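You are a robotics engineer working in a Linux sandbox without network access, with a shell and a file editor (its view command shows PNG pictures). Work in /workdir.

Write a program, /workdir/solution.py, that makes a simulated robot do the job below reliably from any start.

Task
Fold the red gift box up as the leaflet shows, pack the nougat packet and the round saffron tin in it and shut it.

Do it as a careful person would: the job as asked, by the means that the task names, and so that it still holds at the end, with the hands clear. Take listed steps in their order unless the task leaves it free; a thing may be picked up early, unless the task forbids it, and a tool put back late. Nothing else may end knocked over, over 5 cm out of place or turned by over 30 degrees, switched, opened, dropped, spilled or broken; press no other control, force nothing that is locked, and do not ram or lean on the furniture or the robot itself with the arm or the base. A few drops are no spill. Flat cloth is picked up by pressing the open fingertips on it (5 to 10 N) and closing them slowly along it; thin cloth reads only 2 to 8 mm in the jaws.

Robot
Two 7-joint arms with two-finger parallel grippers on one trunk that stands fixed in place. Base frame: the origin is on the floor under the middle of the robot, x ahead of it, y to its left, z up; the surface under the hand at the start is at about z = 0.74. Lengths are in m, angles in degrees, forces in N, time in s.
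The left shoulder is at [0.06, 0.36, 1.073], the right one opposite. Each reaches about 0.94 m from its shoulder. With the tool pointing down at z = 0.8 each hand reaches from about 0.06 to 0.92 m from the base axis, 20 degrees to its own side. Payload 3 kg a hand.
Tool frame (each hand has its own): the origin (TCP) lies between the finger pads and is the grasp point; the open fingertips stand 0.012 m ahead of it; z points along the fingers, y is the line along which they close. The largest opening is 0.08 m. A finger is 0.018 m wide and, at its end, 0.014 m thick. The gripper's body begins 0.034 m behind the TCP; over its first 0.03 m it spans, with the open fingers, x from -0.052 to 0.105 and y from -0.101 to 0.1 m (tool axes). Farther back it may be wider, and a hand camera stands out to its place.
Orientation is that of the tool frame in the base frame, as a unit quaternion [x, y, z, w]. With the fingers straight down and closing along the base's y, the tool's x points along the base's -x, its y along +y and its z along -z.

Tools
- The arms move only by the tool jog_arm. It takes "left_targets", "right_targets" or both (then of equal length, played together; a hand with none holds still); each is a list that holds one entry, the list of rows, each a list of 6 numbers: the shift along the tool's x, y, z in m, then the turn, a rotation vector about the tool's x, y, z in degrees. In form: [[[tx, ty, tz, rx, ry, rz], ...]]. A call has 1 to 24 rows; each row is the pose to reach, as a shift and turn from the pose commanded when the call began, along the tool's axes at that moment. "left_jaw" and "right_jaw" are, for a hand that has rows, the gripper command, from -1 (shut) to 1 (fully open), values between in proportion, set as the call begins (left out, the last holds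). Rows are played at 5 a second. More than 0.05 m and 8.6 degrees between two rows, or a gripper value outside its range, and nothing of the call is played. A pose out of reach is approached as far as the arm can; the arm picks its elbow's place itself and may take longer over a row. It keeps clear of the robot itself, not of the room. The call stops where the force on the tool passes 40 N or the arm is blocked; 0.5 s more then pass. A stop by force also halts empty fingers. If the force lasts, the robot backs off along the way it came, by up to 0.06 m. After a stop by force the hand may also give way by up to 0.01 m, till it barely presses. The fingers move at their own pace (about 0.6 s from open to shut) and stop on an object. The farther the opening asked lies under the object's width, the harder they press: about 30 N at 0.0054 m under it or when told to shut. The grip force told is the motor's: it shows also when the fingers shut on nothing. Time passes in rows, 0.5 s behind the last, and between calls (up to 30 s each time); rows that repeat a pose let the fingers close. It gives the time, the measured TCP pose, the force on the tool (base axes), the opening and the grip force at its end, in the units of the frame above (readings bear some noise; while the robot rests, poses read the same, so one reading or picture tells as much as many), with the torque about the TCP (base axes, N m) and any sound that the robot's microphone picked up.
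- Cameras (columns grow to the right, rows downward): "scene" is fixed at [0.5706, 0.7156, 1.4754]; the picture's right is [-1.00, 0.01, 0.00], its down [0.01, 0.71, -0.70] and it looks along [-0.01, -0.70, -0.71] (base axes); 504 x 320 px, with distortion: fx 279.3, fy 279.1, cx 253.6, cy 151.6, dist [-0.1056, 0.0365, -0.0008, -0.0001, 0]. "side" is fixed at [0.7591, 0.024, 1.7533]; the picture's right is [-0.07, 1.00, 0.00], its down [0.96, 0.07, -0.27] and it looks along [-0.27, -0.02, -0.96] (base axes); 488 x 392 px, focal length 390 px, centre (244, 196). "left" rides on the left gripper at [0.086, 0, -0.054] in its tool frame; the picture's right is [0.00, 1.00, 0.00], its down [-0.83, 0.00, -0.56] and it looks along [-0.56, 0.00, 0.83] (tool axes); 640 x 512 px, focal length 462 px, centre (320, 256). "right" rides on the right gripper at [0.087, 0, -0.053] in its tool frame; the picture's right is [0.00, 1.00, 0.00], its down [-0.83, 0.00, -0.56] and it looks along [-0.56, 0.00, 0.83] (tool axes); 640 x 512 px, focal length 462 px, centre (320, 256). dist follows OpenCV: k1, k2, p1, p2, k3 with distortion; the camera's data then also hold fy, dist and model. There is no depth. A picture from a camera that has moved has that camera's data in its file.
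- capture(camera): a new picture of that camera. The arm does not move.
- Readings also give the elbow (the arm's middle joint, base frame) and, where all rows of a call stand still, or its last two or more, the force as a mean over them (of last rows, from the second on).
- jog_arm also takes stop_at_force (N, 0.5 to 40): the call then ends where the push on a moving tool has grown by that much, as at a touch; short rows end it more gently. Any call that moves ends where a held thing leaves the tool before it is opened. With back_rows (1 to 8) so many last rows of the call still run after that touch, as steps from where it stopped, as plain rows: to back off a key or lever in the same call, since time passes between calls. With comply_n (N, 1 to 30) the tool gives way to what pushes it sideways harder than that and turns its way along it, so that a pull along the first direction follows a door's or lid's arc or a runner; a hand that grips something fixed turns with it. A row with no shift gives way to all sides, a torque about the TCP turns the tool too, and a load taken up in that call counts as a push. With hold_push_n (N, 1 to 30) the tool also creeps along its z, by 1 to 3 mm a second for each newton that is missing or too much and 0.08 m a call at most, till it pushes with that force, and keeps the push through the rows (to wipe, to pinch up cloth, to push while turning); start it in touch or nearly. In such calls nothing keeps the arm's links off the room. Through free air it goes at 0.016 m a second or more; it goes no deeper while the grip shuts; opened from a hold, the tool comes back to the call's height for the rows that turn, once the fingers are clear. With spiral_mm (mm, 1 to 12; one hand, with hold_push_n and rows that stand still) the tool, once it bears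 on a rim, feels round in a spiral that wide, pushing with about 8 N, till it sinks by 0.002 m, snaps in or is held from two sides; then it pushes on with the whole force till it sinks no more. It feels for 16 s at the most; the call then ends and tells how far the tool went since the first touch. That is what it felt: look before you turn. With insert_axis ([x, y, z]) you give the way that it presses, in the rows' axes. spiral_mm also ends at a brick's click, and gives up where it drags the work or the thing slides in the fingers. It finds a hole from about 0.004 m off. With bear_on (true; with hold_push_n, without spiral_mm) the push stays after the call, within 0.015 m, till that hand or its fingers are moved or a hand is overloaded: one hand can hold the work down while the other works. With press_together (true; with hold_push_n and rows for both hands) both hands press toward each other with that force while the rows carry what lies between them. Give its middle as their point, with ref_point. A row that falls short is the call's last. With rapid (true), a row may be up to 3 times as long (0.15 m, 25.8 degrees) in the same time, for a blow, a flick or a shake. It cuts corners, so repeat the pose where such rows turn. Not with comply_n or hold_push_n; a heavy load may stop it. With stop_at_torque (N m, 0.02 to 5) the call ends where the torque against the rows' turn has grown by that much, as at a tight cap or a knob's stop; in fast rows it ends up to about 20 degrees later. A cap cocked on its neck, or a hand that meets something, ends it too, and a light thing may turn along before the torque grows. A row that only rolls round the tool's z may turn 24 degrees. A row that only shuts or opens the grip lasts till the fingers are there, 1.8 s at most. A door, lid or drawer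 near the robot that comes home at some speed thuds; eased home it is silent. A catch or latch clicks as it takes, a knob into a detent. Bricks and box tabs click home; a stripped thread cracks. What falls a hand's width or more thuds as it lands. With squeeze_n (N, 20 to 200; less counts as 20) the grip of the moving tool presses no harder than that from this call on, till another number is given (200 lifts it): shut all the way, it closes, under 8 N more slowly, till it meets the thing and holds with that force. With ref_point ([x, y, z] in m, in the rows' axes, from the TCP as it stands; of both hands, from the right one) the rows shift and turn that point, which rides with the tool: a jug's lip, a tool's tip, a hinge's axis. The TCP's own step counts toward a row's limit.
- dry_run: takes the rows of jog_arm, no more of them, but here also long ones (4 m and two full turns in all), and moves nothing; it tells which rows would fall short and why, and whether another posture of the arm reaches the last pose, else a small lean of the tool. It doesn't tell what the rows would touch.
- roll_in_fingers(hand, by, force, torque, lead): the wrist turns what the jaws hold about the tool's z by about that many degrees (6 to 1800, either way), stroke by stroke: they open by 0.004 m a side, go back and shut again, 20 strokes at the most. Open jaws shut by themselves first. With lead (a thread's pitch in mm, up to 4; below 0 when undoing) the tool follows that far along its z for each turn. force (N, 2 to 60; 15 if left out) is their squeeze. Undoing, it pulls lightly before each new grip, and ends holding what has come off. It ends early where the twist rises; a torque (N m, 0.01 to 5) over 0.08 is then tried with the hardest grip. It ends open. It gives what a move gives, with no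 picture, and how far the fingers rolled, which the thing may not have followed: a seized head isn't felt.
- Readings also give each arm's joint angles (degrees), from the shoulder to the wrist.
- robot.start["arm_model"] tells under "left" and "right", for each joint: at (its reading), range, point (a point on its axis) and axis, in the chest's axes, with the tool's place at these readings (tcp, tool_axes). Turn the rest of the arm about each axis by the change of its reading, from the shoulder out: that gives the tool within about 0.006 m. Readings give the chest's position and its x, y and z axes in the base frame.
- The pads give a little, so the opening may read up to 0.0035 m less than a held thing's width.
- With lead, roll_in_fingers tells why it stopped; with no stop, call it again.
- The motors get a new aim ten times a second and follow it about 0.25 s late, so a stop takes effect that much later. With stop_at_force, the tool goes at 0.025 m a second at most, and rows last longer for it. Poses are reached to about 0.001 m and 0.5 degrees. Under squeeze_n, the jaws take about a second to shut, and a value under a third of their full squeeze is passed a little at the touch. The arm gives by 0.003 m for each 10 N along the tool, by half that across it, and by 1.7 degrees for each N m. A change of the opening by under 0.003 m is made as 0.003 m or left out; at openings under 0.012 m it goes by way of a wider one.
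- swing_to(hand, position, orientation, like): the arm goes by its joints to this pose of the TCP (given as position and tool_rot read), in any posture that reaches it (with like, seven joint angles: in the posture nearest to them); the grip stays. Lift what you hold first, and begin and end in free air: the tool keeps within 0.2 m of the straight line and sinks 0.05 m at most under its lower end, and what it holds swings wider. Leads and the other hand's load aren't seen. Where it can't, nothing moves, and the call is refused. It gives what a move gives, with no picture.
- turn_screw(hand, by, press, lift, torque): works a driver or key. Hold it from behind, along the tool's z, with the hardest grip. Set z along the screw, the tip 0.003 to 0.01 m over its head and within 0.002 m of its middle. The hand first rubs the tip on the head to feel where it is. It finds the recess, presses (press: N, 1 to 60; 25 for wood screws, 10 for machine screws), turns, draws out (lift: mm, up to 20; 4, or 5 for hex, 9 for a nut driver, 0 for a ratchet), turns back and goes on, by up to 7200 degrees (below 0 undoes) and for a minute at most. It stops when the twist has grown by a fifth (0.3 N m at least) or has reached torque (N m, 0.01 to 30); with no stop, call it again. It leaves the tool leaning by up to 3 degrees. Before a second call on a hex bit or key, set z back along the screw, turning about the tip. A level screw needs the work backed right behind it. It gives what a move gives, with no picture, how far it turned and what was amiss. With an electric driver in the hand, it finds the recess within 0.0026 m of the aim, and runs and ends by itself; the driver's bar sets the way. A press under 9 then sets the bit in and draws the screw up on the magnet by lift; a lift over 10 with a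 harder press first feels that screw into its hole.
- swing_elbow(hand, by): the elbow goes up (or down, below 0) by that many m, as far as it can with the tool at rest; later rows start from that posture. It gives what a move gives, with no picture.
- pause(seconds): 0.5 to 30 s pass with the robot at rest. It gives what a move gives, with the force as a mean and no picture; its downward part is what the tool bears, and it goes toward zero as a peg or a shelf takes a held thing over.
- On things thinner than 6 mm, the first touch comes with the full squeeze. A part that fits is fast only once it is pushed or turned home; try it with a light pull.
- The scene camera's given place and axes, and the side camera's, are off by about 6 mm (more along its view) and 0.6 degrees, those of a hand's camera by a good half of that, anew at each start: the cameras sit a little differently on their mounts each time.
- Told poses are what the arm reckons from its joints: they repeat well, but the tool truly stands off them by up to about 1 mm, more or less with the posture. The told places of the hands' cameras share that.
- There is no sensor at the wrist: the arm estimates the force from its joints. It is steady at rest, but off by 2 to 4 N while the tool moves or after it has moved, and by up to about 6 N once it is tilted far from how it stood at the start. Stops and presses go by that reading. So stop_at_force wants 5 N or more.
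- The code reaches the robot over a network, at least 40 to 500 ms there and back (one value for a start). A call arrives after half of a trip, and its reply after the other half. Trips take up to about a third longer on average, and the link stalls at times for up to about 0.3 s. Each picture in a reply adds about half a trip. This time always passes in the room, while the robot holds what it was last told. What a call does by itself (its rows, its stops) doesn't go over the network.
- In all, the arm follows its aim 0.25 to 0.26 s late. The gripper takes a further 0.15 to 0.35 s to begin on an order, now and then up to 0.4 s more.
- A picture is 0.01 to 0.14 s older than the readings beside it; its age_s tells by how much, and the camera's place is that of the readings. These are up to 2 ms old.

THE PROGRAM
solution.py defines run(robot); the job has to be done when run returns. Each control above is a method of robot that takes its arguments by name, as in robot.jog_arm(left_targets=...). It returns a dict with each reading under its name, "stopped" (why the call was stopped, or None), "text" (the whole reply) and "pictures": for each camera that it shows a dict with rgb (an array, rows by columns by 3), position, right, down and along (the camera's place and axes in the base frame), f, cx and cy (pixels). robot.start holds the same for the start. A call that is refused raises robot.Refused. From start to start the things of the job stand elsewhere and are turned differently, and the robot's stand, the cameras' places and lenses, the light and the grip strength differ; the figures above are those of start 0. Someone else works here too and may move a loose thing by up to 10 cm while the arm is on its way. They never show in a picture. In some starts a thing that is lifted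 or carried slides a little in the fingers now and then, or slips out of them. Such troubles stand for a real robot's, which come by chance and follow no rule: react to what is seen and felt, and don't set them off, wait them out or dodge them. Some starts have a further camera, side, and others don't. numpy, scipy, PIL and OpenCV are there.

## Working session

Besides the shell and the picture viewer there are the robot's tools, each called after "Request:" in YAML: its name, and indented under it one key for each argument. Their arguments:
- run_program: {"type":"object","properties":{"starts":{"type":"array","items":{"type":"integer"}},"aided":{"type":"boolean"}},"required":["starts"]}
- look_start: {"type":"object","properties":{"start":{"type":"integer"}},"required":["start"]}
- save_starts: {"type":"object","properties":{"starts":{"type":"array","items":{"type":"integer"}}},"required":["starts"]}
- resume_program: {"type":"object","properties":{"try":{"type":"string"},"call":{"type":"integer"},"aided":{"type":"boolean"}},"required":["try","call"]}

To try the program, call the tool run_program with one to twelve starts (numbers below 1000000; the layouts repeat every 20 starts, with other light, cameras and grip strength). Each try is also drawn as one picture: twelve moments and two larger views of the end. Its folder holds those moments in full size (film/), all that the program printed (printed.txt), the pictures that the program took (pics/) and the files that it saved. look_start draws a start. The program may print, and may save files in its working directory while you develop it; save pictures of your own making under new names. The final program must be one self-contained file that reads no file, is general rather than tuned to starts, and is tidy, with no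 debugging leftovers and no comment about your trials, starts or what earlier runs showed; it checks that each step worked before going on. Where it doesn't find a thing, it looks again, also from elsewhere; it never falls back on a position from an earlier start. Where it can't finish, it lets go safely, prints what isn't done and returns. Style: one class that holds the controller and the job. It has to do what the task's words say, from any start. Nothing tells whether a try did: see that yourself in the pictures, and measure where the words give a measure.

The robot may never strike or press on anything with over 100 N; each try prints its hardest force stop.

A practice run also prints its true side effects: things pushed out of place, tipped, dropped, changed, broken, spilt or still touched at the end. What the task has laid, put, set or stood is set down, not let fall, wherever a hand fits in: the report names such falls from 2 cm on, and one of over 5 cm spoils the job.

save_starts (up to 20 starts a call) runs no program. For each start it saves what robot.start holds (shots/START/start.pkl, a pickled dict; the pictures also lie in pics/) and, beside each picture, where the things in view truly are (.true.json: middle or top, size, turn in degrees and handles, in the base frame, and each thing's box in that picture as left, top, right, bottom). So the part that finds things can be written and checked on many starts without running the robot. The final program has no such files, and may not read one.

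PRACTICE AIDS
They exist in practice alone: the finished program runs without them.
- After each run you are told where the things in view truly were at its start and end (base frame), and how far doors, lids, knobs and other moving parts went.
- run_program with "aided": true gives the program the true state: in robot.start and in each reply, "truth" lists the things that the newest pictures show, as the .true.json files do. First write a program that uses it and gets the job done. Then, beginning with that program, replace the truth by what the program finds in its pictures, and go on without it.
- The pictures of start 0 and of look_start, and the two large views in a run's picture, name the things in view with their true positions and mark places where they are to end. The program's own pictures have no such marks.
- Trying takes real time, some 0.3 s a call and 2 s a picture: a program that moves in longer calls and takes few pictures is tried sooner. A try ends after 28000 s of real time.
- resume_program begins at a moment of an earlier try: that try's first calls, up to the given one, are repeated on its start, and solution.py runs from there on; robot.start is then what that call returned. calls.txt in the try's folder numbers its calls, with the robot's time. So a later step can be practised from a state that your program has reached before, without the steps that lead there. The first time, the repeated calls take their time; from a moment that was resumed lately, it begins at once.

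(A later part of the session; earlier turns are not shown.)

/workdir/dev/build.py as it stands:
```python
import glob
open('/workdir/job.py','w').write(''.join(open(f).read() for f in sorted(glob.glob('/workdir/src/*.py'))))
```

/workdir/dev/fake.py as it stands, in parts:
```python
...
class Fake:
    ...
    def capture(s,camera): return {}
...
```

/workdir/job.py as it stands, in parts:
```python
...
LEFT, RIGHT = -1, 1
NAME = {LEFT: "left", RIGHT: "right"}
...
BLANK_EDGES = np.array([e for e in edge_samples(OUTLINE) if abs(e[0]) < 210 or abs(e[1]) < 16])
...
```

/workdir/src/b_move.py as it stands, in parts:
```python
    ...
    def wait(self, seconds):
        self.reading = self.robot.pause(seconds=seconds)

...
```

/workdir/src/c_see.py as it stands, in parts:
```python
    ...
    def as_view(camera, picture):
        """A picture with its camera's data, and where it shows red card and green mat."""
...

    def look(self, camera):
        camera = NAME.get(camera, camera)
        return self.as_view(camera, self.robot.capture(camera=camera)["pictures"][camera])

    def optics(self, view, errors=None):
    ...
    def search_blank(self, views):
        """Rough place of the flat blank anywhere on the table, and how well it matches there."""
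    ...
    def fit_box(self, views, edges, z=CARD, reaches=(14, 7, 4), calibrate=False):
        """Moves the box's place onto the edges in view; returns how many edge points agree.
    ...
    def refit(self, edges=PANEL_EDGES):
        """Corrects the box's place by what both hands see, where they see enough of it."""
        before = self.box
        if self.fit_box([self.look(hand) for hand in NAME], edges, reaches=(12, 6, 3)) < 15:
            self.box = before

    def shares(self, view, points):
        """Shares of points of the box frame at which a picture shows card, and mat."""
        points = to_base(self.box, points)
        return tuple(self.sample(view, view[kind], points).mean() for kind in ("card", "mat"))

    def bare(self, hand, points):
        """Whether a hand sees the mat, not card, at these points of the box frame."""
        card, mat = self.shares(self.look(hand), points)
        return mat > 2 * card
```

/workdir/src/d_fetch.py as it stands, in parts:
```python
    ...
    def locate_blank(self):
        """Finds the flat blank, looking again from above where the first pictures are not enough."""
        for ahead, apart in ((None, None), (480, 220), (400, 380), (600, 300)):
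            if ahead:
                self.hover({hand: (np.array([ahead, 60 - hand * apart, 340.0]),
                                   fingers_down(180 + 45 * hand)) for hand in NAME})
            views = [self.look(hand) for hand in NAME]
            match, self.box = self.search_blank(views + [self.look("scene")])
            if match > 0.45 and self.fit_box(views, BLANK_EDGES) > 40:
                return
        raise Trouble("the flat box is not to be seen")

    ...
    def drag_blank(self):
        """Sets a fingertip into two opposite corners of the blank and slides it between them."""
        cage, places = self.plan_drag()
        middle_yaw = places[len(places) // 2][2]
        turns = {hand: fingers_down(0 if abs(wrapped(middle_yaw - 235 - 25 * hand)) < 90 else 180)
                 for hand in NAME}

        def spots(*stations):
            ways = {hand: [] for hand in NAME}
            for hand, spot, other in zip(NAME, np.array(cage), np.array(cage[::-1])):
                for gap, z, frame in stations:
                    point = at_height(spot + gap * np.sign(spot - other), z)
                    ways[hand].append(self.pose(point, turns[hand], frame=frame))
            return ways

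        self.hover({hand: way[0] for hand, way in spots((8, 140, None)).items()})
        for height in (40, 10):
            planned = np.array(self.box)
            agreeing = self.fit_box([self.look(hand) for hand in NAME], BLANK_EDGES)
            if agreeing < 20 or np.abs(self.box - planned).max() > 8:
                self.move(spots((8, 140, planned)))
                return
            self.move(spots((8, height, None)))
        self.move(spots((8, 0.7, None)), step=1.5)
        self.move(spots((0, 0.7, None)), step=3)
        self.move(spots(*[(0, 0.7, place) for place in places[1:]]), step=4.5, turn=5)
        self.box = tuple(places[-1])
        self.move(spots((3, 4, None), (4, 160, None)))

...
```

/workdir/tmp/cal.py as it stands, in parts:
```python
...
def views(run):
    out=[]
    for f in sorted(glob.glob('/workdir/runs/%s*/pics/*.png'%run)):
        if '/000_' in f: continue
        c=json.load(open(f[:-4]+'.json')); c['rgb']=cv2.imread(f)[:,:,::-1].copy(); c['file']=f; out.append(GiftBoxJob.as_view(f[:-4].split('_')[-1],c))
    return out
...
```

View /workdir/tmp/a.png

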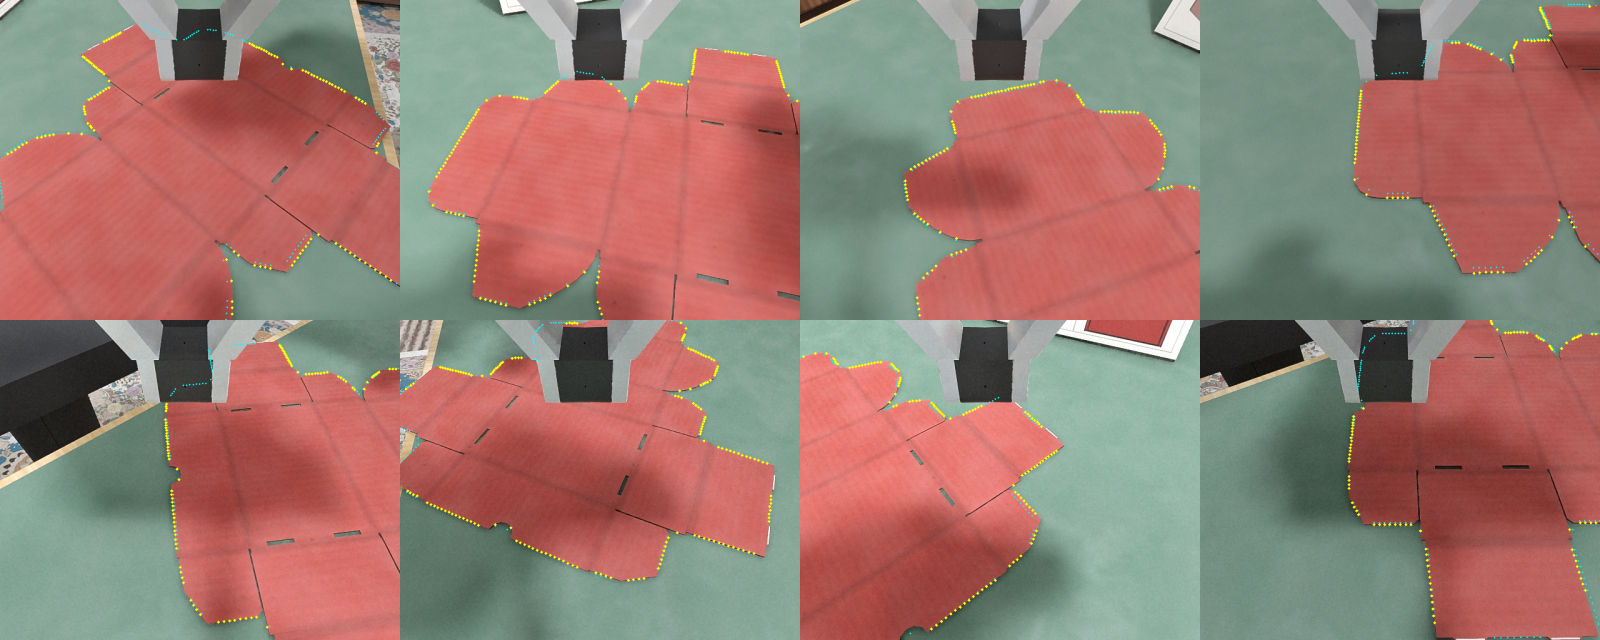

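```bash
cd /workdir; python - <<'E'
import re,glob
s=open('src/c_see.py').read()
s=s.replace('''    def look(self, camera):
        camera = NAME.get(camera, camera)
        return self.as_view(camera, self.robot.capture(camera=camera)["pictures"][camera])
''','''    def look(self, *cameras):
        """Views of the given hands or fixed cameras, taken once the arms have come to rest."""
        self.wait(0.7)
        names = [NAME.get(camera, camera) for camera in cameras]
        return [self.as_view(name, self.robot.capture(camera=name)["pictures"][name]) for name in names]
''')
s=s.replace('self.shares(self.look(hand), points)','self.shares(*self.look(hand), points)')
s=s.replace('[self.look(hand) for hand in NAME]','self.look(LEFT, RIGHT)')
open('src/c_see.py','w').write(s)
s=open('src/d_fetch.py').read()
s=s.replace('''            views = [self.look(hand) for hand in NAME]
            match, self.box = self.search_blank(views + [self.look("scene")])
            if match > 0.45 and self.fit_box(views, BLANK_EDGES) > 40:''','''            views = self.look(LEFT, RIGHT, "scene")
            match, self.box = self.search_blank(views)
            if match > 0.45 and self.fit_box(views[:2], BLANK_EDGES) > 40:''')
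s=s.replace('[self.look(hand) for hand in NAME]','self.look(LEFT, RIGHT)')
s=s.replace('0.7, None','-1, None').replace('(0, 0.7, place)','(0, -1, place)')
open('src/d_fetch.py','w').write(s)
E
python dev/build.py
```

```text
(no output)
```

Request:
run_program:
  starts: [4]
  aided: true

```text
start 4: the program ran to its end; ended at 429 s after 223 calls; force stops 0; side effects: gift box front is still touched; picture: runs/077_start4/film.png
truly, at the start (base frame, m): red gift box middle [0.469, 0.129, 0.741], turned -33.0 degrees; nougat packet middle [0.623, -0.387, 0.759], turned -169.0 degrees; red gift box inside top [0.471, 0.132, 0.742], turned -33.0 degrees; round saffron tin middle [0.598, -0.293, 0.758], turned -157.0 degrees; red gift box right back ear middle [0.606, 0.142, 0.741], turned to 0.0 degrees (shut 90.0, open 0.0); red gift box right lid wing middle [0.648, 0.22, 0.741], turned to 0.0 degrees (shut 90.0, open 0.0); red gift box back wall middle [0.516, 0.202, 0.741], turned to -0.0 degrees (shut 90.0, open 0.0); red gift box right outer wall middle [0.567, 0.065, 0.741], turned to -0.0 degrees (shut 90.0, open 0.0); red gift box right wall top middle [0.595, 0.047, 0.741], turned to 0.0 degrees (shut 90.0, open 0.0); red gift box lid middle [0.563, 0.274, 0.741], turned to 0.0 degrees (shut 90.0, open 0.0); red gift box right inner wall middle [0.623, 0.029, 0.741], turned to 0.0 degrees (shut 90.0, open 0.0); gift board middle [0.611, -0.343, 0.744], turned -165.0 degrees; red gift box tuck flap middle [0.608, 0.343, 0.741], turned to -0.0 degrees (shut 90.0, open 0.0); red gift box right front ear middle [0.514, -0.002, 0.741], turned to -0.0 degrees (shut 90.0, open 0.0); red gift box left lid wing middle [0.479, 0.33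, 0.741], turned to 0.0 degrees (shut 90.0, open 0.0); red gift box left back ear middle [0.425, 0.259, 0.741], turned to 0.0 degrees (shut 90.0, open 0.0)
truly, at the end (base frame, m): red gift box middle [0.575, 0.265, 0.741], turned -87.0 degrees; nougat packet middle [0.623, -0.387, 0.759], turned -169.0 degrees; red gift box inside top [0.579, 0.265, 0.742], turned -87.0 degrees; red gift box right front ear middle [0.547, 0.185, 0.77], turned to 100.5 degrees (shut 90.0, open 0.0); red gift box front wall middle [0.519, 0.262, 0.772], turned to 89.8 degrees (shut 90.0, open 0.0); red gift box right back ear middle [0.617, 0.184, 0.775], turned to 89.1 degrees (shut 90.0, open 0.0); red gift box right outer wall middle [0.581, 0.148, 0.741], turned to 0.1 degrees (shut 90.0, open 0.0); red gift box left wall top middle [0.567, 0.39, 0.792], turned to 34.1 degrees (shut 90.0, open 0.0); red gift box left inner wall middle [0.569, 0.362, 0.805], turned to 73.5 degrees (shut 90.0, open 0.0); red gift box back wall middle [0.636, 0.269, 0.772], turned to 79.1 degrees (shut 90.0, open 0.0); red gift box left lid wing middle [0.63, 0.369, 0.858], turned to -0.2 degrees (shut 90.0, open 0.0); red gift box right wall top middle [0.583, 0.115, 0.741], turned to -0.5 degrees (shut 90.0, open 0.0); red gift box left front ear middle [0.538, 0.347, 0.77], turned to 89.5 degrees (shut 90.0, open 0.0); red gift box lid middle [0.636, 0.269, 0.856], turned to 17.3 degrees (shut 90.0, open 0.0); red gift box right lid wing middle [0.64, 0.168, 0.857], turned to 4.6 degrees (shut 90.0, open 0.0); red gift box left outer wall middle [0.568, 0.37, 0.765], turned to 51.3 degrees (shut 90.0, open 0.0)
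truly, parts that move: red gift box right back ear turns from 90 (shut) to 0 (open) degrees: 0 at the start, 0 to 152.9 on the way, 89.1 at the end; red gift box right lid wing turns from 90 (shut) to 0 (open) degrees: 0 at the start, -0.2 to 7.9 on the way, 4.6 at the end; red gift box back wall turns from 90 (shut) to 0 (open) degrees: -0 at the start, -0 to 134.5 on the way, 79.1 at the end; red gift box right outer wall turns from 90 (shut) to 0 (open) degrees: -0 at the start, -2.8 to 0.1 on the way, 0.1 at the end; red gift box right wall top turns from 90 (shut) to 0 (open) degrees: 0 at the start, -0.5 to 0.8 on the way, -0.5 at the end; red gift box lid turns from 90 (shut) to 0 (open) degrees: 0 at the start, 0 to 40 on the way, 17.3 at the end; red gift box right inner wall turns from 90 (shut) to 0 (open) degrees: 0 at the start, 0 to 1.3 on the way, 0.5 at the end; red gift box tuck flap turns from 90 (shut) to 0 (open) degrees: -0 at the start, -54.6 to 87.9 on the way, -8.7 at the end
== 46 t58 fetch_blank [-0 +1 +1] 
== 72 t116 fold_front_wall [-0 +2 +1] F=85 
== 104 t189 fold_back_wall [+3 -1 -0] F=84 B=73 lid=18 tuck=-9 Rw=6 
== 115 t213 turn_for_ears [+1 -0 +0] F=68 B=73 lid=18 tuck=-9 Rw=6 
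== 137 t267 fold_ears -1 [-2 +6 -1] F=70 B=74 lid=17 tuck=-9 LFe=101 LBe=87 Rw=6 
== 161 t327 fold_ears 1 [+7 +3 +1] F=71 B=70 lid=15 tuck=-9 LFe=100 RFe=101 LBe=86 RBe=89 Rw=4 
== 173 t355 straighten_walls [-1 +4 +1] F=84 B=79 lid=18 tuck=-9 LFe=100 RFe=101 LBe=86 RBe=89 Rw=4 
TROUBLE fold_left_wall the tabs of a side wall do not click in
```

```bash
cd /workdir && ls src dev tmp | head -100 && wc -l src/*.py dev/*.py && cat src/a_head.py src/b_move.py
```

```text
dev:
__pycache__
build.py
fake.py
geom.py
h.py
kin.py
lib.py
ops.py
out.sh
show.py
vis.py

src:
a_head.py
b_move.py
c_see.py
d_fetch.py
e_hold.py
f_walls.py
g_sides.py

tmp:
a.png
all_left.png
all_right.png
all_scene.png
all_side.png
b.png
cal.py
chain.py
col.py
dry.py
dry2.py
k1.py
map.py
outl.py
q1.py
st
t1.py
t2.py
tab.py
  134 src/a_head.py
  119 src/b_move.py
  121 src/c_see.py
  110 src/d_fetch.py
   70 src/e_hold.py
  180 src/f_walls.py
   57 src/g_sides.py
    2 dev/build.py
   46 dev/fake.py
    4 dev/geom.py
   65 dev/h.py
   41 dev/kin.py
  145 dev/lib.py
  255 dev/ops.py
   18 dev/show.py
   17 dev/vis.py
 1384 total
"""Folds the red gift box, packs the nougat packet and the saffron tin in it and shuts it.

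Lengths are in mm, angles in degrees, heights above the table. The box frame has its origin under
the middle of the box's base, x toward the right side wall and y toward the lid. A side of the box
and the hand that works there share one name, LEFT or RIGHT, which is also the sign of its x.
A place is (x, y, yaw) in the base frame, a pose is (position, rotation matrix) in the base frame.
"""
import re

import cv2
import numpy as np
from scipy.ndimage import map_coordinates
from scipy.optimize import least_squares
from scipy.spatial.transform import Rotation

LEFT, RIGHT = -1, 1
NAME = {LEFT: "left", RIGHT: "right"}
TABLE = np.array([0.0, 0.0, 0.74])
DOWN = (0, 0, -1)
SHOULDER = {LEFT: (60, 360), RIGHT: (60, -360)}

TIP = 12            # fingertips ahead of the TCP
THICK = 14          # a fingertip along the closing line
HALF_FINGER = 10.5  # half a fingertip across it

# Places where both arms reach the box well, and a posture for each arm to start folding from.
FOR_LONG_WALLS = (460, 240, -35)
FOR_EARS = (555, 275, -85)
FOR_RIGHT_WALL = (500, 315, -78)
FOR_PACKING = (490, 180, -90)
POSTURE = {LEFT: (93, -63, -85, 136, -65, 76, 90), RIGHT: (28, 25, 20, 110, -15, 46, -85)}
FAR_LIMIT = 715     # the leaflet stands beyond this x
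RIGHT_LIMIT = 70    # the gift board lies to the right of this y

# The flat blank: right half of its outline, anticlockwise from the front wall's notch.
CARD = 2
HALF_OUTLINE = ((0, -105), (11, -116), (83, -116), (109, -113), (133, -99), (133, -57), (147, -56),
                (147, -53), (210.5, -50.5), (210.5, 50.5), (147, 53), (147, 56), (133, 57),
                (133, 99), (109, 113), (83, 114.5), (79, 118), (90, 121.5), (102, 129), (113, 140),
                (130, 164), (130, 201), (77, 220), (72.5, 227), (72.5, 260), (66, 274), (52, 280.5))
OUTLINE = np.array(HALF_OUTLINE + tuple((-x, y) for x, y in HALF_OUTLINE[:0:-1]))
# Pairs of inner corners of the blank, as spots for the left and the right fingertips.
CAGES = (((-144, 71), (144, -71)), ((-83.5, 238), (144, -72)), ((-144, -71), (144, 71)),
         ((-144, -72), (83.5, 238)), ((-124, 127), (124, 127)))
CAGES += tuple(cage[::-1] for cage in CAGES)


class Trouble(Exception):
    """A step did not go as it should."""


class Slipped(Trouble):
    """What was carried has left the fingers."""


def cos_sin(angle):
    return np.cos(np.radians(angle)), np.sin(np.radians(angle))


def turned(axis, angle):
    return Rotation.from_rotvec(np.multiply(axis, angle), degrees=True).as_matrix()


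def about_x(angle):
    return turned((1, 0, 0), angle)


def about_y(angle):
    return turned((0, 1, 0), angle)


def about_z(angle):
    return turned((0, 0, 1), angle)


def wrapped(angle):
    return (angle + 180) % 360 - 180


def fingers_down(camera, lean=0, roll=0):
    """Hand with its camera toward an azimuth, its body leaning toward the camera's side."""
    return about_z(camera) @ np.diag([1.0, -1, -1]) @ about_y(-lean) @ about_x(roll)


def mirrored(side, camera, lean=0):
    """fingers_down as given for the right side, or its mirror image on the left."""
    return fingers_down(camera if side == RIGHT else 180 - camera, lean)


def to_base(place, points):
    return np.asarray(points, float) @ about_z(place[2]).T + (place[0], place[1], 0)


def to_frame(place, points):
    return (np.asarray(points, float) - (place[0], place[1], 0)) @ about_z(place[2])


def at_height(points, z):
    points = np.asarray(points, float)
    return np.concatenate([points, np.full(points.shape[:-1] + (1,), float(z))], axis=-1)


def grid(xs, ys, z, count=7):
    x, y = np.meshgrid(np.linspace(*xs, count), np.linspace(*ys, count))
    return at_height(np.c_[x.ravel(), y.ravel()], z)


def edge_samples(polygon):
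    """Rows (x, y, normal x, normal y) along the sides of an anticlockwise polygon."""
    samples = []
    for a, b in zip(polygon, np.roll(polygon, -1, axis=0)):
        length = np.linalg.norm(b - a)
        along = (b - a) / length
        samples += [(*(a + s * along), along[1], -along[0]) for s in np.arange(7, length - 6, 4)]
    return np.array(samples)


# Edges that stand out against the mat: of the blank but for its white tabs, of its side panels
# alone, and of the foot of the finished box.
BLANK_EDGES = np.array([e for e in edge_samples(OUTLINE) if abs(e[0]) < 210 or abs(e[1]) < 16])
PANEL_EDGES = BLANK_EDGES[np.abs(BLANK_EDGES[:, 0]) > 150]
FOOT_EDGES = edge_samples(np.array([(-87, -57), (87, -57), (87, 57), (-87, 57)]))


class GiftBoxJob:
    """The controller of both arms and the job that they do."""

    def __init__(self, robot):
        self.robot = robot
        self.reading = robot.start
        self.aim = {hand: self.measured(hand) for hand in NAME}
        self.mount_error = {}
        self.box = None

    # ---- Moving ----

    def measured(self, hand):
        position = (np.array(self.reading[NAME[hand] + "_position"]) - TABLE) * 1000
        return position, Rotation.from_quat(self.reading[NAME[hand] + "_tool_rot"]).as_matrix()

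    def force(self, hand):
        """Force on a hand along the box's axes."""
        return np.array(self.reading[NAME[hand] + "_force"]) @ about_z(self.box[2])

    def opening(self, hand):
        return self.reading[NAME[hand] + "_grip_width"] * 1000

    def pose(self, point, rotation, tool_point=(0, 0, TIP), frame=None):
        """Pose that puts a point of the tool at a point of the box frame, or of another frame."""
        frame = self.box if frame is None else frame
        position = np.array(point, float) - rotation @ np.array(tool_point, float)
        return to_base(frame, position), about_z(frame[2]) @ rotation

    def touching(self, point, rotation, toward):
        """Pose that puts the edge of the shut fingertips that leads along toward at a point."""
        lead = np.clip(6 * rotation.T @ toward, -1, 1)
        return self.pose(point, rotation, (HALF_FINGER * lead[0], THICK * lead[1], TIP))

    def shifted(self, hand, shift):
        """The hand's present aim, shifted along the box's axes."""
        position, rotation = self.aim[hand]
        return position + about_z(self.box[2]) @ shift, rotation

    def rows_through(self, ways, step, turn):
        """Cuts each hand's way into as many rows as the longest needs."""
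        rows = {hand: [] for hand in ways}
        starts = {hand: self.aim[hand] for hand in ways}
        for goals in zip(*ways.values()):
            goals = dict(zip(ways, goals))
            shifts = {h: goals[h][0] - starts[h][0] for h in ways}
            spins = {h: Rotation.from_matrix(starts[h][1].T @ goals[h][1]).as_rotvec(degrees=True)
                     for h in ways}
            size = max(max(np.linalg.norm(shifts[h]) / step, np.linalg.norm(spins[h]) / turn)
                       for h in ways)
            count = max(1, int(np.ceil(size - 1e-6)))
            for share in np.arange(1, count + 1) / count:
                for h in ways:
                    rows[h].append((starts[h][0] + share * shifts[h],
                                    starts[h][1] @ turned(spins[h], share)))
            starts = goals
        return rows

    def move(self, ways, step=40, turn=8, jaw=None, carrying=False, **options):
        """Takes hands through their poses; step and turn are the most that one row may cover."""
        rows = self.rows_through(ways, step, turn)
        while any(rows.values()):
            call = dict(options)
            for hand, poses in rows.items():
                position, rotation = self.aim[hand]
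                call[NAME[hand] + "_targets"] = [[
                    ((p - position) @ rotation / 1000).tolist()
                    + Rotation.from_matrix(rotation.T @ r).as_rotvec(degrees=True).tolist()
                    for p, r in poses[:24]]]
                if jaw is not None:
                    call[NAME[hand] + "_jaw"] = float(np.clip(jaw / 40 - 1, -1, 1))
            self.reading = self.robot.jog_arm(**call)
            stop = self.reading["stopped"]
            if not stop:
                self.aim.update({hand: poses[:24][-1] for hand, poses in rows.items()})
                rows = {hand: poses[24:] for hand, poses in rows.items()}
                if "out of reach" in self.reading["text"]:
                    raise Trouble("a pose is out of reach")
                continue
            meant, self.aim = self.aim, {hand: self.measured(hand) for hand in NAME}
            if "left the tool" not in stop:
                raise Trouble(stop)
            if carrying:
                raise Slipped(stop)
            # Card that slides between the jaws ends a call too: go on from the row after.
            for idle in NAME.keys() - rows.keys():
                self.go(idle, meant[idle], step=1.5)
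            row = re.search(r"row (\d+)", stop)
            played = int(row.group(1)) if row else 1
            rest = {hand: poses[played:] for hand, poses in rows.items()}
            rows = self.rows_through(rest, step, turn)

    def go(self, hand, *poses, **options):
        self.move({hand: poses}, **options)

    def set_jaw(self, hand, jaw, rows=3, **options):
        self.go(hand, *[self.aim[hand]] * rows, jaw=jaw, **options)

    def wait(self, seconds):
        self.reading = self.robot.pause(seconds=seconds)

    def swing(self, hand, pose, posture=None):
        """Goes to a pose by the joints, which also makes it the pose that later rows start from."""
        self.reading = self.robot.swing_to(
            hand=NAME[hand], position=(pose[0] / 1000 + TABLE).tolist(),
            orientation=Rotation.from_matrix(pose[1]).as_quat().tolist(),
            like=list(posture or self.reading[NAME[hand] + "_joint angles"]))
        self.aim[hand] = pose
        if self.reading["stopped"]:
            self.aim = {h: self.measured(h) for h in NAME}
            raise Trouble(self.reading["stopped"])

    def set_elbow(self, hand):
        """Brings the elbow to the height at which the wrist has room for the folds."""
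        rise = (1.21 if hand == LEFT else 1.25) - self.reading[NAME[hand] + "_elbow"][2]
        if abs(rise) > 0.015:
            self.reading = self.robot.swing_elbow(hand=NAME[hand], by=float(rise))

    def press(self, hand, pose_at, newtons):
        """Lowers a hand from just above a surface till it bears on it with about that force."""
        free, depth = self.force(hand)[2], 4
        for _ in range(5):
            self.go(hand, pose_at(-depth), step=1.5)
            missing = newtons - (self.force(hand)[2] - free)
            if missing < 2.5:
                return
            depth += min(6, missing / 2.3)
        raise Trouble("nothing to press on")
```

```bash
cd /workdir && cat src/c_see.py src/d_fetch.py
```

```text
    # ---- Seeing ----

    @staticmethod
    def as_view(camera, picture):
        """A picture with its camera's data, and where it shows red card and green mat."""
        rgb = cv2.GaussianBlur(picture["rgb"].astype(np.float32), (0, 0), 0.8) + 8
        red, green, blue = np.log(rgb).transpose(2, 0, 1)
        mat = (red - green < -0.03) & (green - (red + blue) / 2 > 0.07)
        return dict(picture, camera=camera, smooth=rgb, card=red - green > 0.42, mat=mat,
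                    position=(np.array(picture["position"]) - TABLE) * 1000,
                    axes=np.array([picture["right"], picture["down"], picture["along"]]).T)

    def look(self, *cameras):
        """Views of the given hands or fixed cameras, taken once the arms have come to rest."""
        self.wait(0.7)
        names = [NAME.get(camera, camera) for camera in cameras]
        return [self.as_view(name, self.robot.capture(camera=name)["pictures"][name]) for name in names]

    def optics(self, view, errors=None):
        """The camera's place and axes, put right by what is known of its mount's error."""
        error = (self.mount_error if errors is None else errors).get(view["camera"], np.zeros(6))
        return view["position"] + view["axes"] @ error[:3], view["axes"] @ turned(error[3:], 1)

    def project(self, view, points):
        """Pixels of points in the base frame; far outside the picture where out of view."""
        position, axes = self.optics(view)
        x, y, depth = np.moveaxis((points - position) @ axes, -1, 0)
        x, y = x / np.maximum(depth, 1e-3), y / np.maximum(depth, 1e-3)
        r2 = np.minimum(x * x + y * y, 2)
        k1, k2 = view.get("dist", (0, 0))[:2]
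        scale = 1 + k1 * r2 + k2 * r2 * r2
        return np.stack([view["cx"] + view["f"] * x * scale,
                         view["cy"] + view.get("fy", view["f"]) * y * scale], axis=-1)

    def on_plane(self, view, pixels, z, errors=None):
        """Points at height z that a hand's camera shows at these pixels."""
        position, axes = self.optics(view, errors)
        rays = at_height((pixels - (view["cx"], view["cy"])) / view["f"], 1) @ axes.T
        return position + rays * (z - position[2]) / rays[..., 2:]

    def sample(self, view, image, points, outside=0.0):
        column, row = np.moveaxis(self.project(view, points) - 0.5, -1, 0)
        return map_coordinates(image.astype(np.float32), [row, column], order=1, cval=outside)

    def search_blank(self, views):
        """Rough place of the flat blank anywhere on the table, and how well it matches there."""
        cell, reach = 5, 320
        xs, ys = np.arange(0, 1100, cell), np.arange(-600, 900, cell)
        table = at_height(np.stack(np.meshgrid(xs, ys), axis=-1), CARD)
        evidence = np.clip(sum(self.sample(v, v["card"] * 1.0 - v["mat"], table) for v in views),
                           -1, 1)
        best = (-np.inf, None)
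        for yaw in range(-180, 180, 3):
            shape = np.zeros((2 * reach // cell + 1,) * 2, np.float32)
            corners = (to_base((reach, reach, yaw), at_height(OUTLINE, 0))[:, :2] / cell).round()
            cv2.polylines(shape, [corners.astype(np.int32)], True, -1, 9)
            cv2.fillPoly(shape, [corners.astype(np.int32)], 1)
            score = cv2.matchTemplate(evidence, shape, cv2.TM_CCORR) / np.abs(shape).sum()
            row, column = np.unravel_index(score.argmax(), score.shape)
            if score.max() > best[0]:
                best = (score.max(), (xs[column] + reach, ys[row] + reach, yaw))
        return best

    def find_edges(self, view, points, normals, z, reach):
        """Pixels where card gives way to mat, within reach of the expected edge points."""
        offsets = np.linspace(-reach, reach, 33)
        lines = to_base(self.box, at_height(points[:, None] + normals[:, None] * offsets[:, None], z))
        card, mat = (self.sample(view, view[kind], lines) for kind in ("card", "mat"))
        pixels = np.linalg.norm(np.diff(self.project(view, lines[:, [0, -1]]), axis=1)[:, 0], axis=1)
        unclear = (1 - card - mat).mean(axis=1)
        clear = (card[:, :3].min(axis=1) > 0.9) & (mat[:, -3:].min(axis=1) > 0.9) \
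            & (unclear * pixels < 4 + pixels / reach)
        redness = self.sample(view, view["smooth"][..., 0] - view["smooth"][..., 1], lines[clear])
        inner, outer = redness[:, :3].mean(axis=1), redness[:, -3:].mean(axis=1)
        share = (redness > (inner + outer)[:, None] / 2).mean(axis=1)
        edges = points[clear] + normals[clear] * (2 * share[:, None] - 1) * reach
        return clear, self.project(view, to_base(self.box, at_height(edges, z)))

    def fit_box(self, views, edges, z=CARD, reaches=(14, 7, 4), calibrate=False):
        """Moves the box's place onto the edges in view; returns how many edge points agree.

        With calibrate, the views of one camera from several sides also give its mount's error.
        """
        points, normals = edges[:, :2], edges[:, 2:]
        cameras = sorted({view["camera"] for view in views}) if calibrate else []
        spread = np.tile([3, 3, 3, 0.35, 0.35, 0.35], len(cameras))
        before = np.array(self.box, float)

        def errors_of(unknowns):
            return dict(self.mount_error, **dict(zip(cameras, unknowns[3:].reshape(-1, 6))))

        def misfit(unknowns, found):
            gaps = [((to_frame(unknowns[:3], self.on_plane(view, pixels, z, errors_of(unknowns)))
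                      [:, :2] - points[clear]) * normals[clear]).sum(axis=1)
                    for view, (clear, pixels) in zip(views, found)]
            return np.concatenate([(unknowns[:3] - before) / 20, 3 * unknowns[3:] / spread] + gaps)

        unknowns = np.concatenate([before] + [self.mount_error.get(c, np.zeros(6)) for c in cameras])
        for reach in reaches:
            found = [self.find_edges(view, points, normals, z, reach) for view in views]
            fit = least_squares(misfit, unknowns, args=(found,), loss="soft_l1", f_scale=1.0)
            unknowns = fit.x
            self.box, self.mount_error = tuple(unknowns[:3]), errors_of(unknowns)
        return int((np.abs(fit.fun[len(unknowns):]) < (1.5 if self.mount_error else 4)).sum())

    def refit(self, edges=PANEL_EDGES):
        """Corrects the box's place by what both hands see, where they see enough of it."""
        before = self.box
        if self.fit_box(self.look(LEFT, RIGHT), edges, reaches=(12, 6, 3)) < 15:
            self.box = before

    def shares(self, view, points):
        """Shares of points of the box frame at which a picture shows card, and mat."""
        points = to_base(self.box, points)
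        return tuple(self.sample(view, view[kind], points).mean() for kind in ("card", "mat"))

    def bare(self, hand, points):
        """Whether a hand sees the mat, not card, at these points of the box frame."""
        card, mat = self.shares(*self.look(hand), points)
        return mat > 2 * card

    # ---- Bringing the flat blank to where both arms reach it ----

    def hover(self, goals):
        """Takes upright hands to poses in free air, turning each the way its wrist allows."""
        def azimuth(rotation):
            return (np.degrees(np.arctan2(rotation[1, 0], rotation[0, 0])) - 45) % 360 + 45

        self.move({hand: [((self.aim[hand][0] + position) / 2,
                           fingers_down((azimuth(self.aim[hand][1]) + azimuth(rotation)) / 2)),
                          (position, rotation)]
                   for hand, (position, rotation) in goals.items()}, jaw=0)

    def locate_blank(self):
        """Finds the flat blank, looking again from above where the first pictures are not enough."""
        for ahead, apart in ((None, None), (480, 220), (400, 380), (600, 300)):
            if ahead:
                self.hover({hand: (np.array([ahead, 60 - hand * apart, 340.0]),
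                                   fingers_down(180 + 45 * hand)) for hand in NAME})
            views = self.look(LEFT, RIGHT, "scene")
            match, self.box = self.search_blank(views)
            if match > 0.45 and self.fit_box(views[:2], BLANK_EDGES) > 40:
                return
        raise Trouble("the flat box is not to be seen")

    def route(self):
        """Places that lead the blank to FOR_LONG_WALLS, clear of the leaflet and the board."""
        def excess(place):
            corners = to_base(place, at_height(OUTLINE, 0))
            return np.array([max(0, corners[:, 0].max() - FAR_LIMIT),
                             min(0, corners[:, 1].min() - RIGHT_LIMIT), 0])

        start = np.array(self.box)
        way = FOR_LONG_WALLS - start
        way[2] = wrapped(way[2])
        count = int(max(np.hypot(*way[:2]) / 8, abs(way[2]) / 3)) + 1
        places = []
        for share in np.linspace(0, 1, count + 1):
            place = start + share * way
            allowed = np.abs(excess(start)) * max(0, 1 - 1.5 * share)
            places.append(place - excess(place) + np.clip(excess(place), -allowed, allowed))
        return places

    @staticmethod
    def strain(cage, place):
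        """By how many mm the fingertips at a cage would be outside the arms' easy reach."""
        left, right = to_base(place, at_height(cage, 0))[:, :2]
        slant = np.degrees(np.arctan2(abs(left[0] - right[0]), left[1] - right[1]))
        reach = np.linalg.norm(left - SHOULDER[LEFT]), np.linalg.norm(right - SHOULDER[RIGHT])
        return max(360 - min(reach), max(reach) - 770, 350 - min(left[0], right[0]), 3 * (slant - 50))

    def plan_drag(self):
        """The cage that takes the blank farthest along its route, and that part of the route."""
        places = self.route()
        strains = np.array([[self.strain(cage, place) for place in places] for cage in CAGES])
        limit = max(0, strains.min(axis=0).max() + 10)
        lengths = np.cumprod(strains <= limit, axis=1).sum(axis=1)
        best = max(range(len(CAGES)), key=lambda i: (lengths[i], -strains[i, :lengths[i] or 1].max()))
        return CAGES[best], places[:lengths[best]]

    def drag_blank(self):
        """Sets a fingertip into two opposite corners of the blank and slides it between them."""
        cage, places = self.plan_drag()
        middle_yaw = places[len(places) // 2][2]
        turns = {hand: fingers_down(0 if abs(wrapped(middle_yaw - 235 - 25 * hand)) < 90 else 180)
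                 for hand in NAME}

        def spots(*stations):
            ways = {hand: [] for hand in NAME}
            for hand, spot, other in zip(NAME, np.array(cage), np.array(cage[::-1])):
                for gap, z, frame in stations:
                    point = at_height(spot + gap * np.sign(spot - other), z)
                    ways[hand].append(self.pose(point, turns[hand], frame=frame))
            return ways

        self.hover({hand: way[0] for hand, way in spots((8, 140, None)).items()})
        for height in (40, 10):
            planned = np.array(self.box)
            agreeing = self.fit_box(self.look(LEFT, RIGHT), BLANK_EDGES)
            if agreeing < 20 or np.abs(self.box - planned).max() > 8:
                self.move(spots((8, 140, planned)))
                return
            self.move(spots((8, height, None)))
        self.move(spots((8, -1, None)), step=1.5)
        self.move(spots((0, -1, None)), step=3)
        self.move(spots(*[(0, -1, place) for place in places[1:]]), step=4.5, turn=5)
        self.box = tuple(places[-1])
        self.move(spots((3, 4, None), (4, 160, None)))

    def survey_blank(self):
        """Looks at the blank from three sides with each hand, for its place and the cameras'."""
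        x, y = np.clip(self.box[:2], (420, 0), (570, 300))
        views = []
        for swivel in (-60, 0, 60):
            self.hover({LEFT: (np.array([x + 10, y + 135, 180]), fingers_down(160 + swivel)),
                        RIGHT: (np.array([x + 10, y - 135, 180]), fingers_down(260 - swivel))})
            views += self.look(LEFT, RIGHT)
        return self.fit_box(views, BLANK_EDGES, calibrate=True) > 250

    def fetch_blank(self):
        for _ in range(9):
            self.mount_error = {}
            self.locate_blank()
            if not self.survey_blank():
                continue
            off = np.subtract(self.box, FOR_LONG_WALLS)
            if np.hypot(*off[:2]) < 15 and abs(wrapped(off[2])) < 4:
                return
            self.drag_blank()
        raise Trouble("the flat box does not come to where both hands reach it")
```

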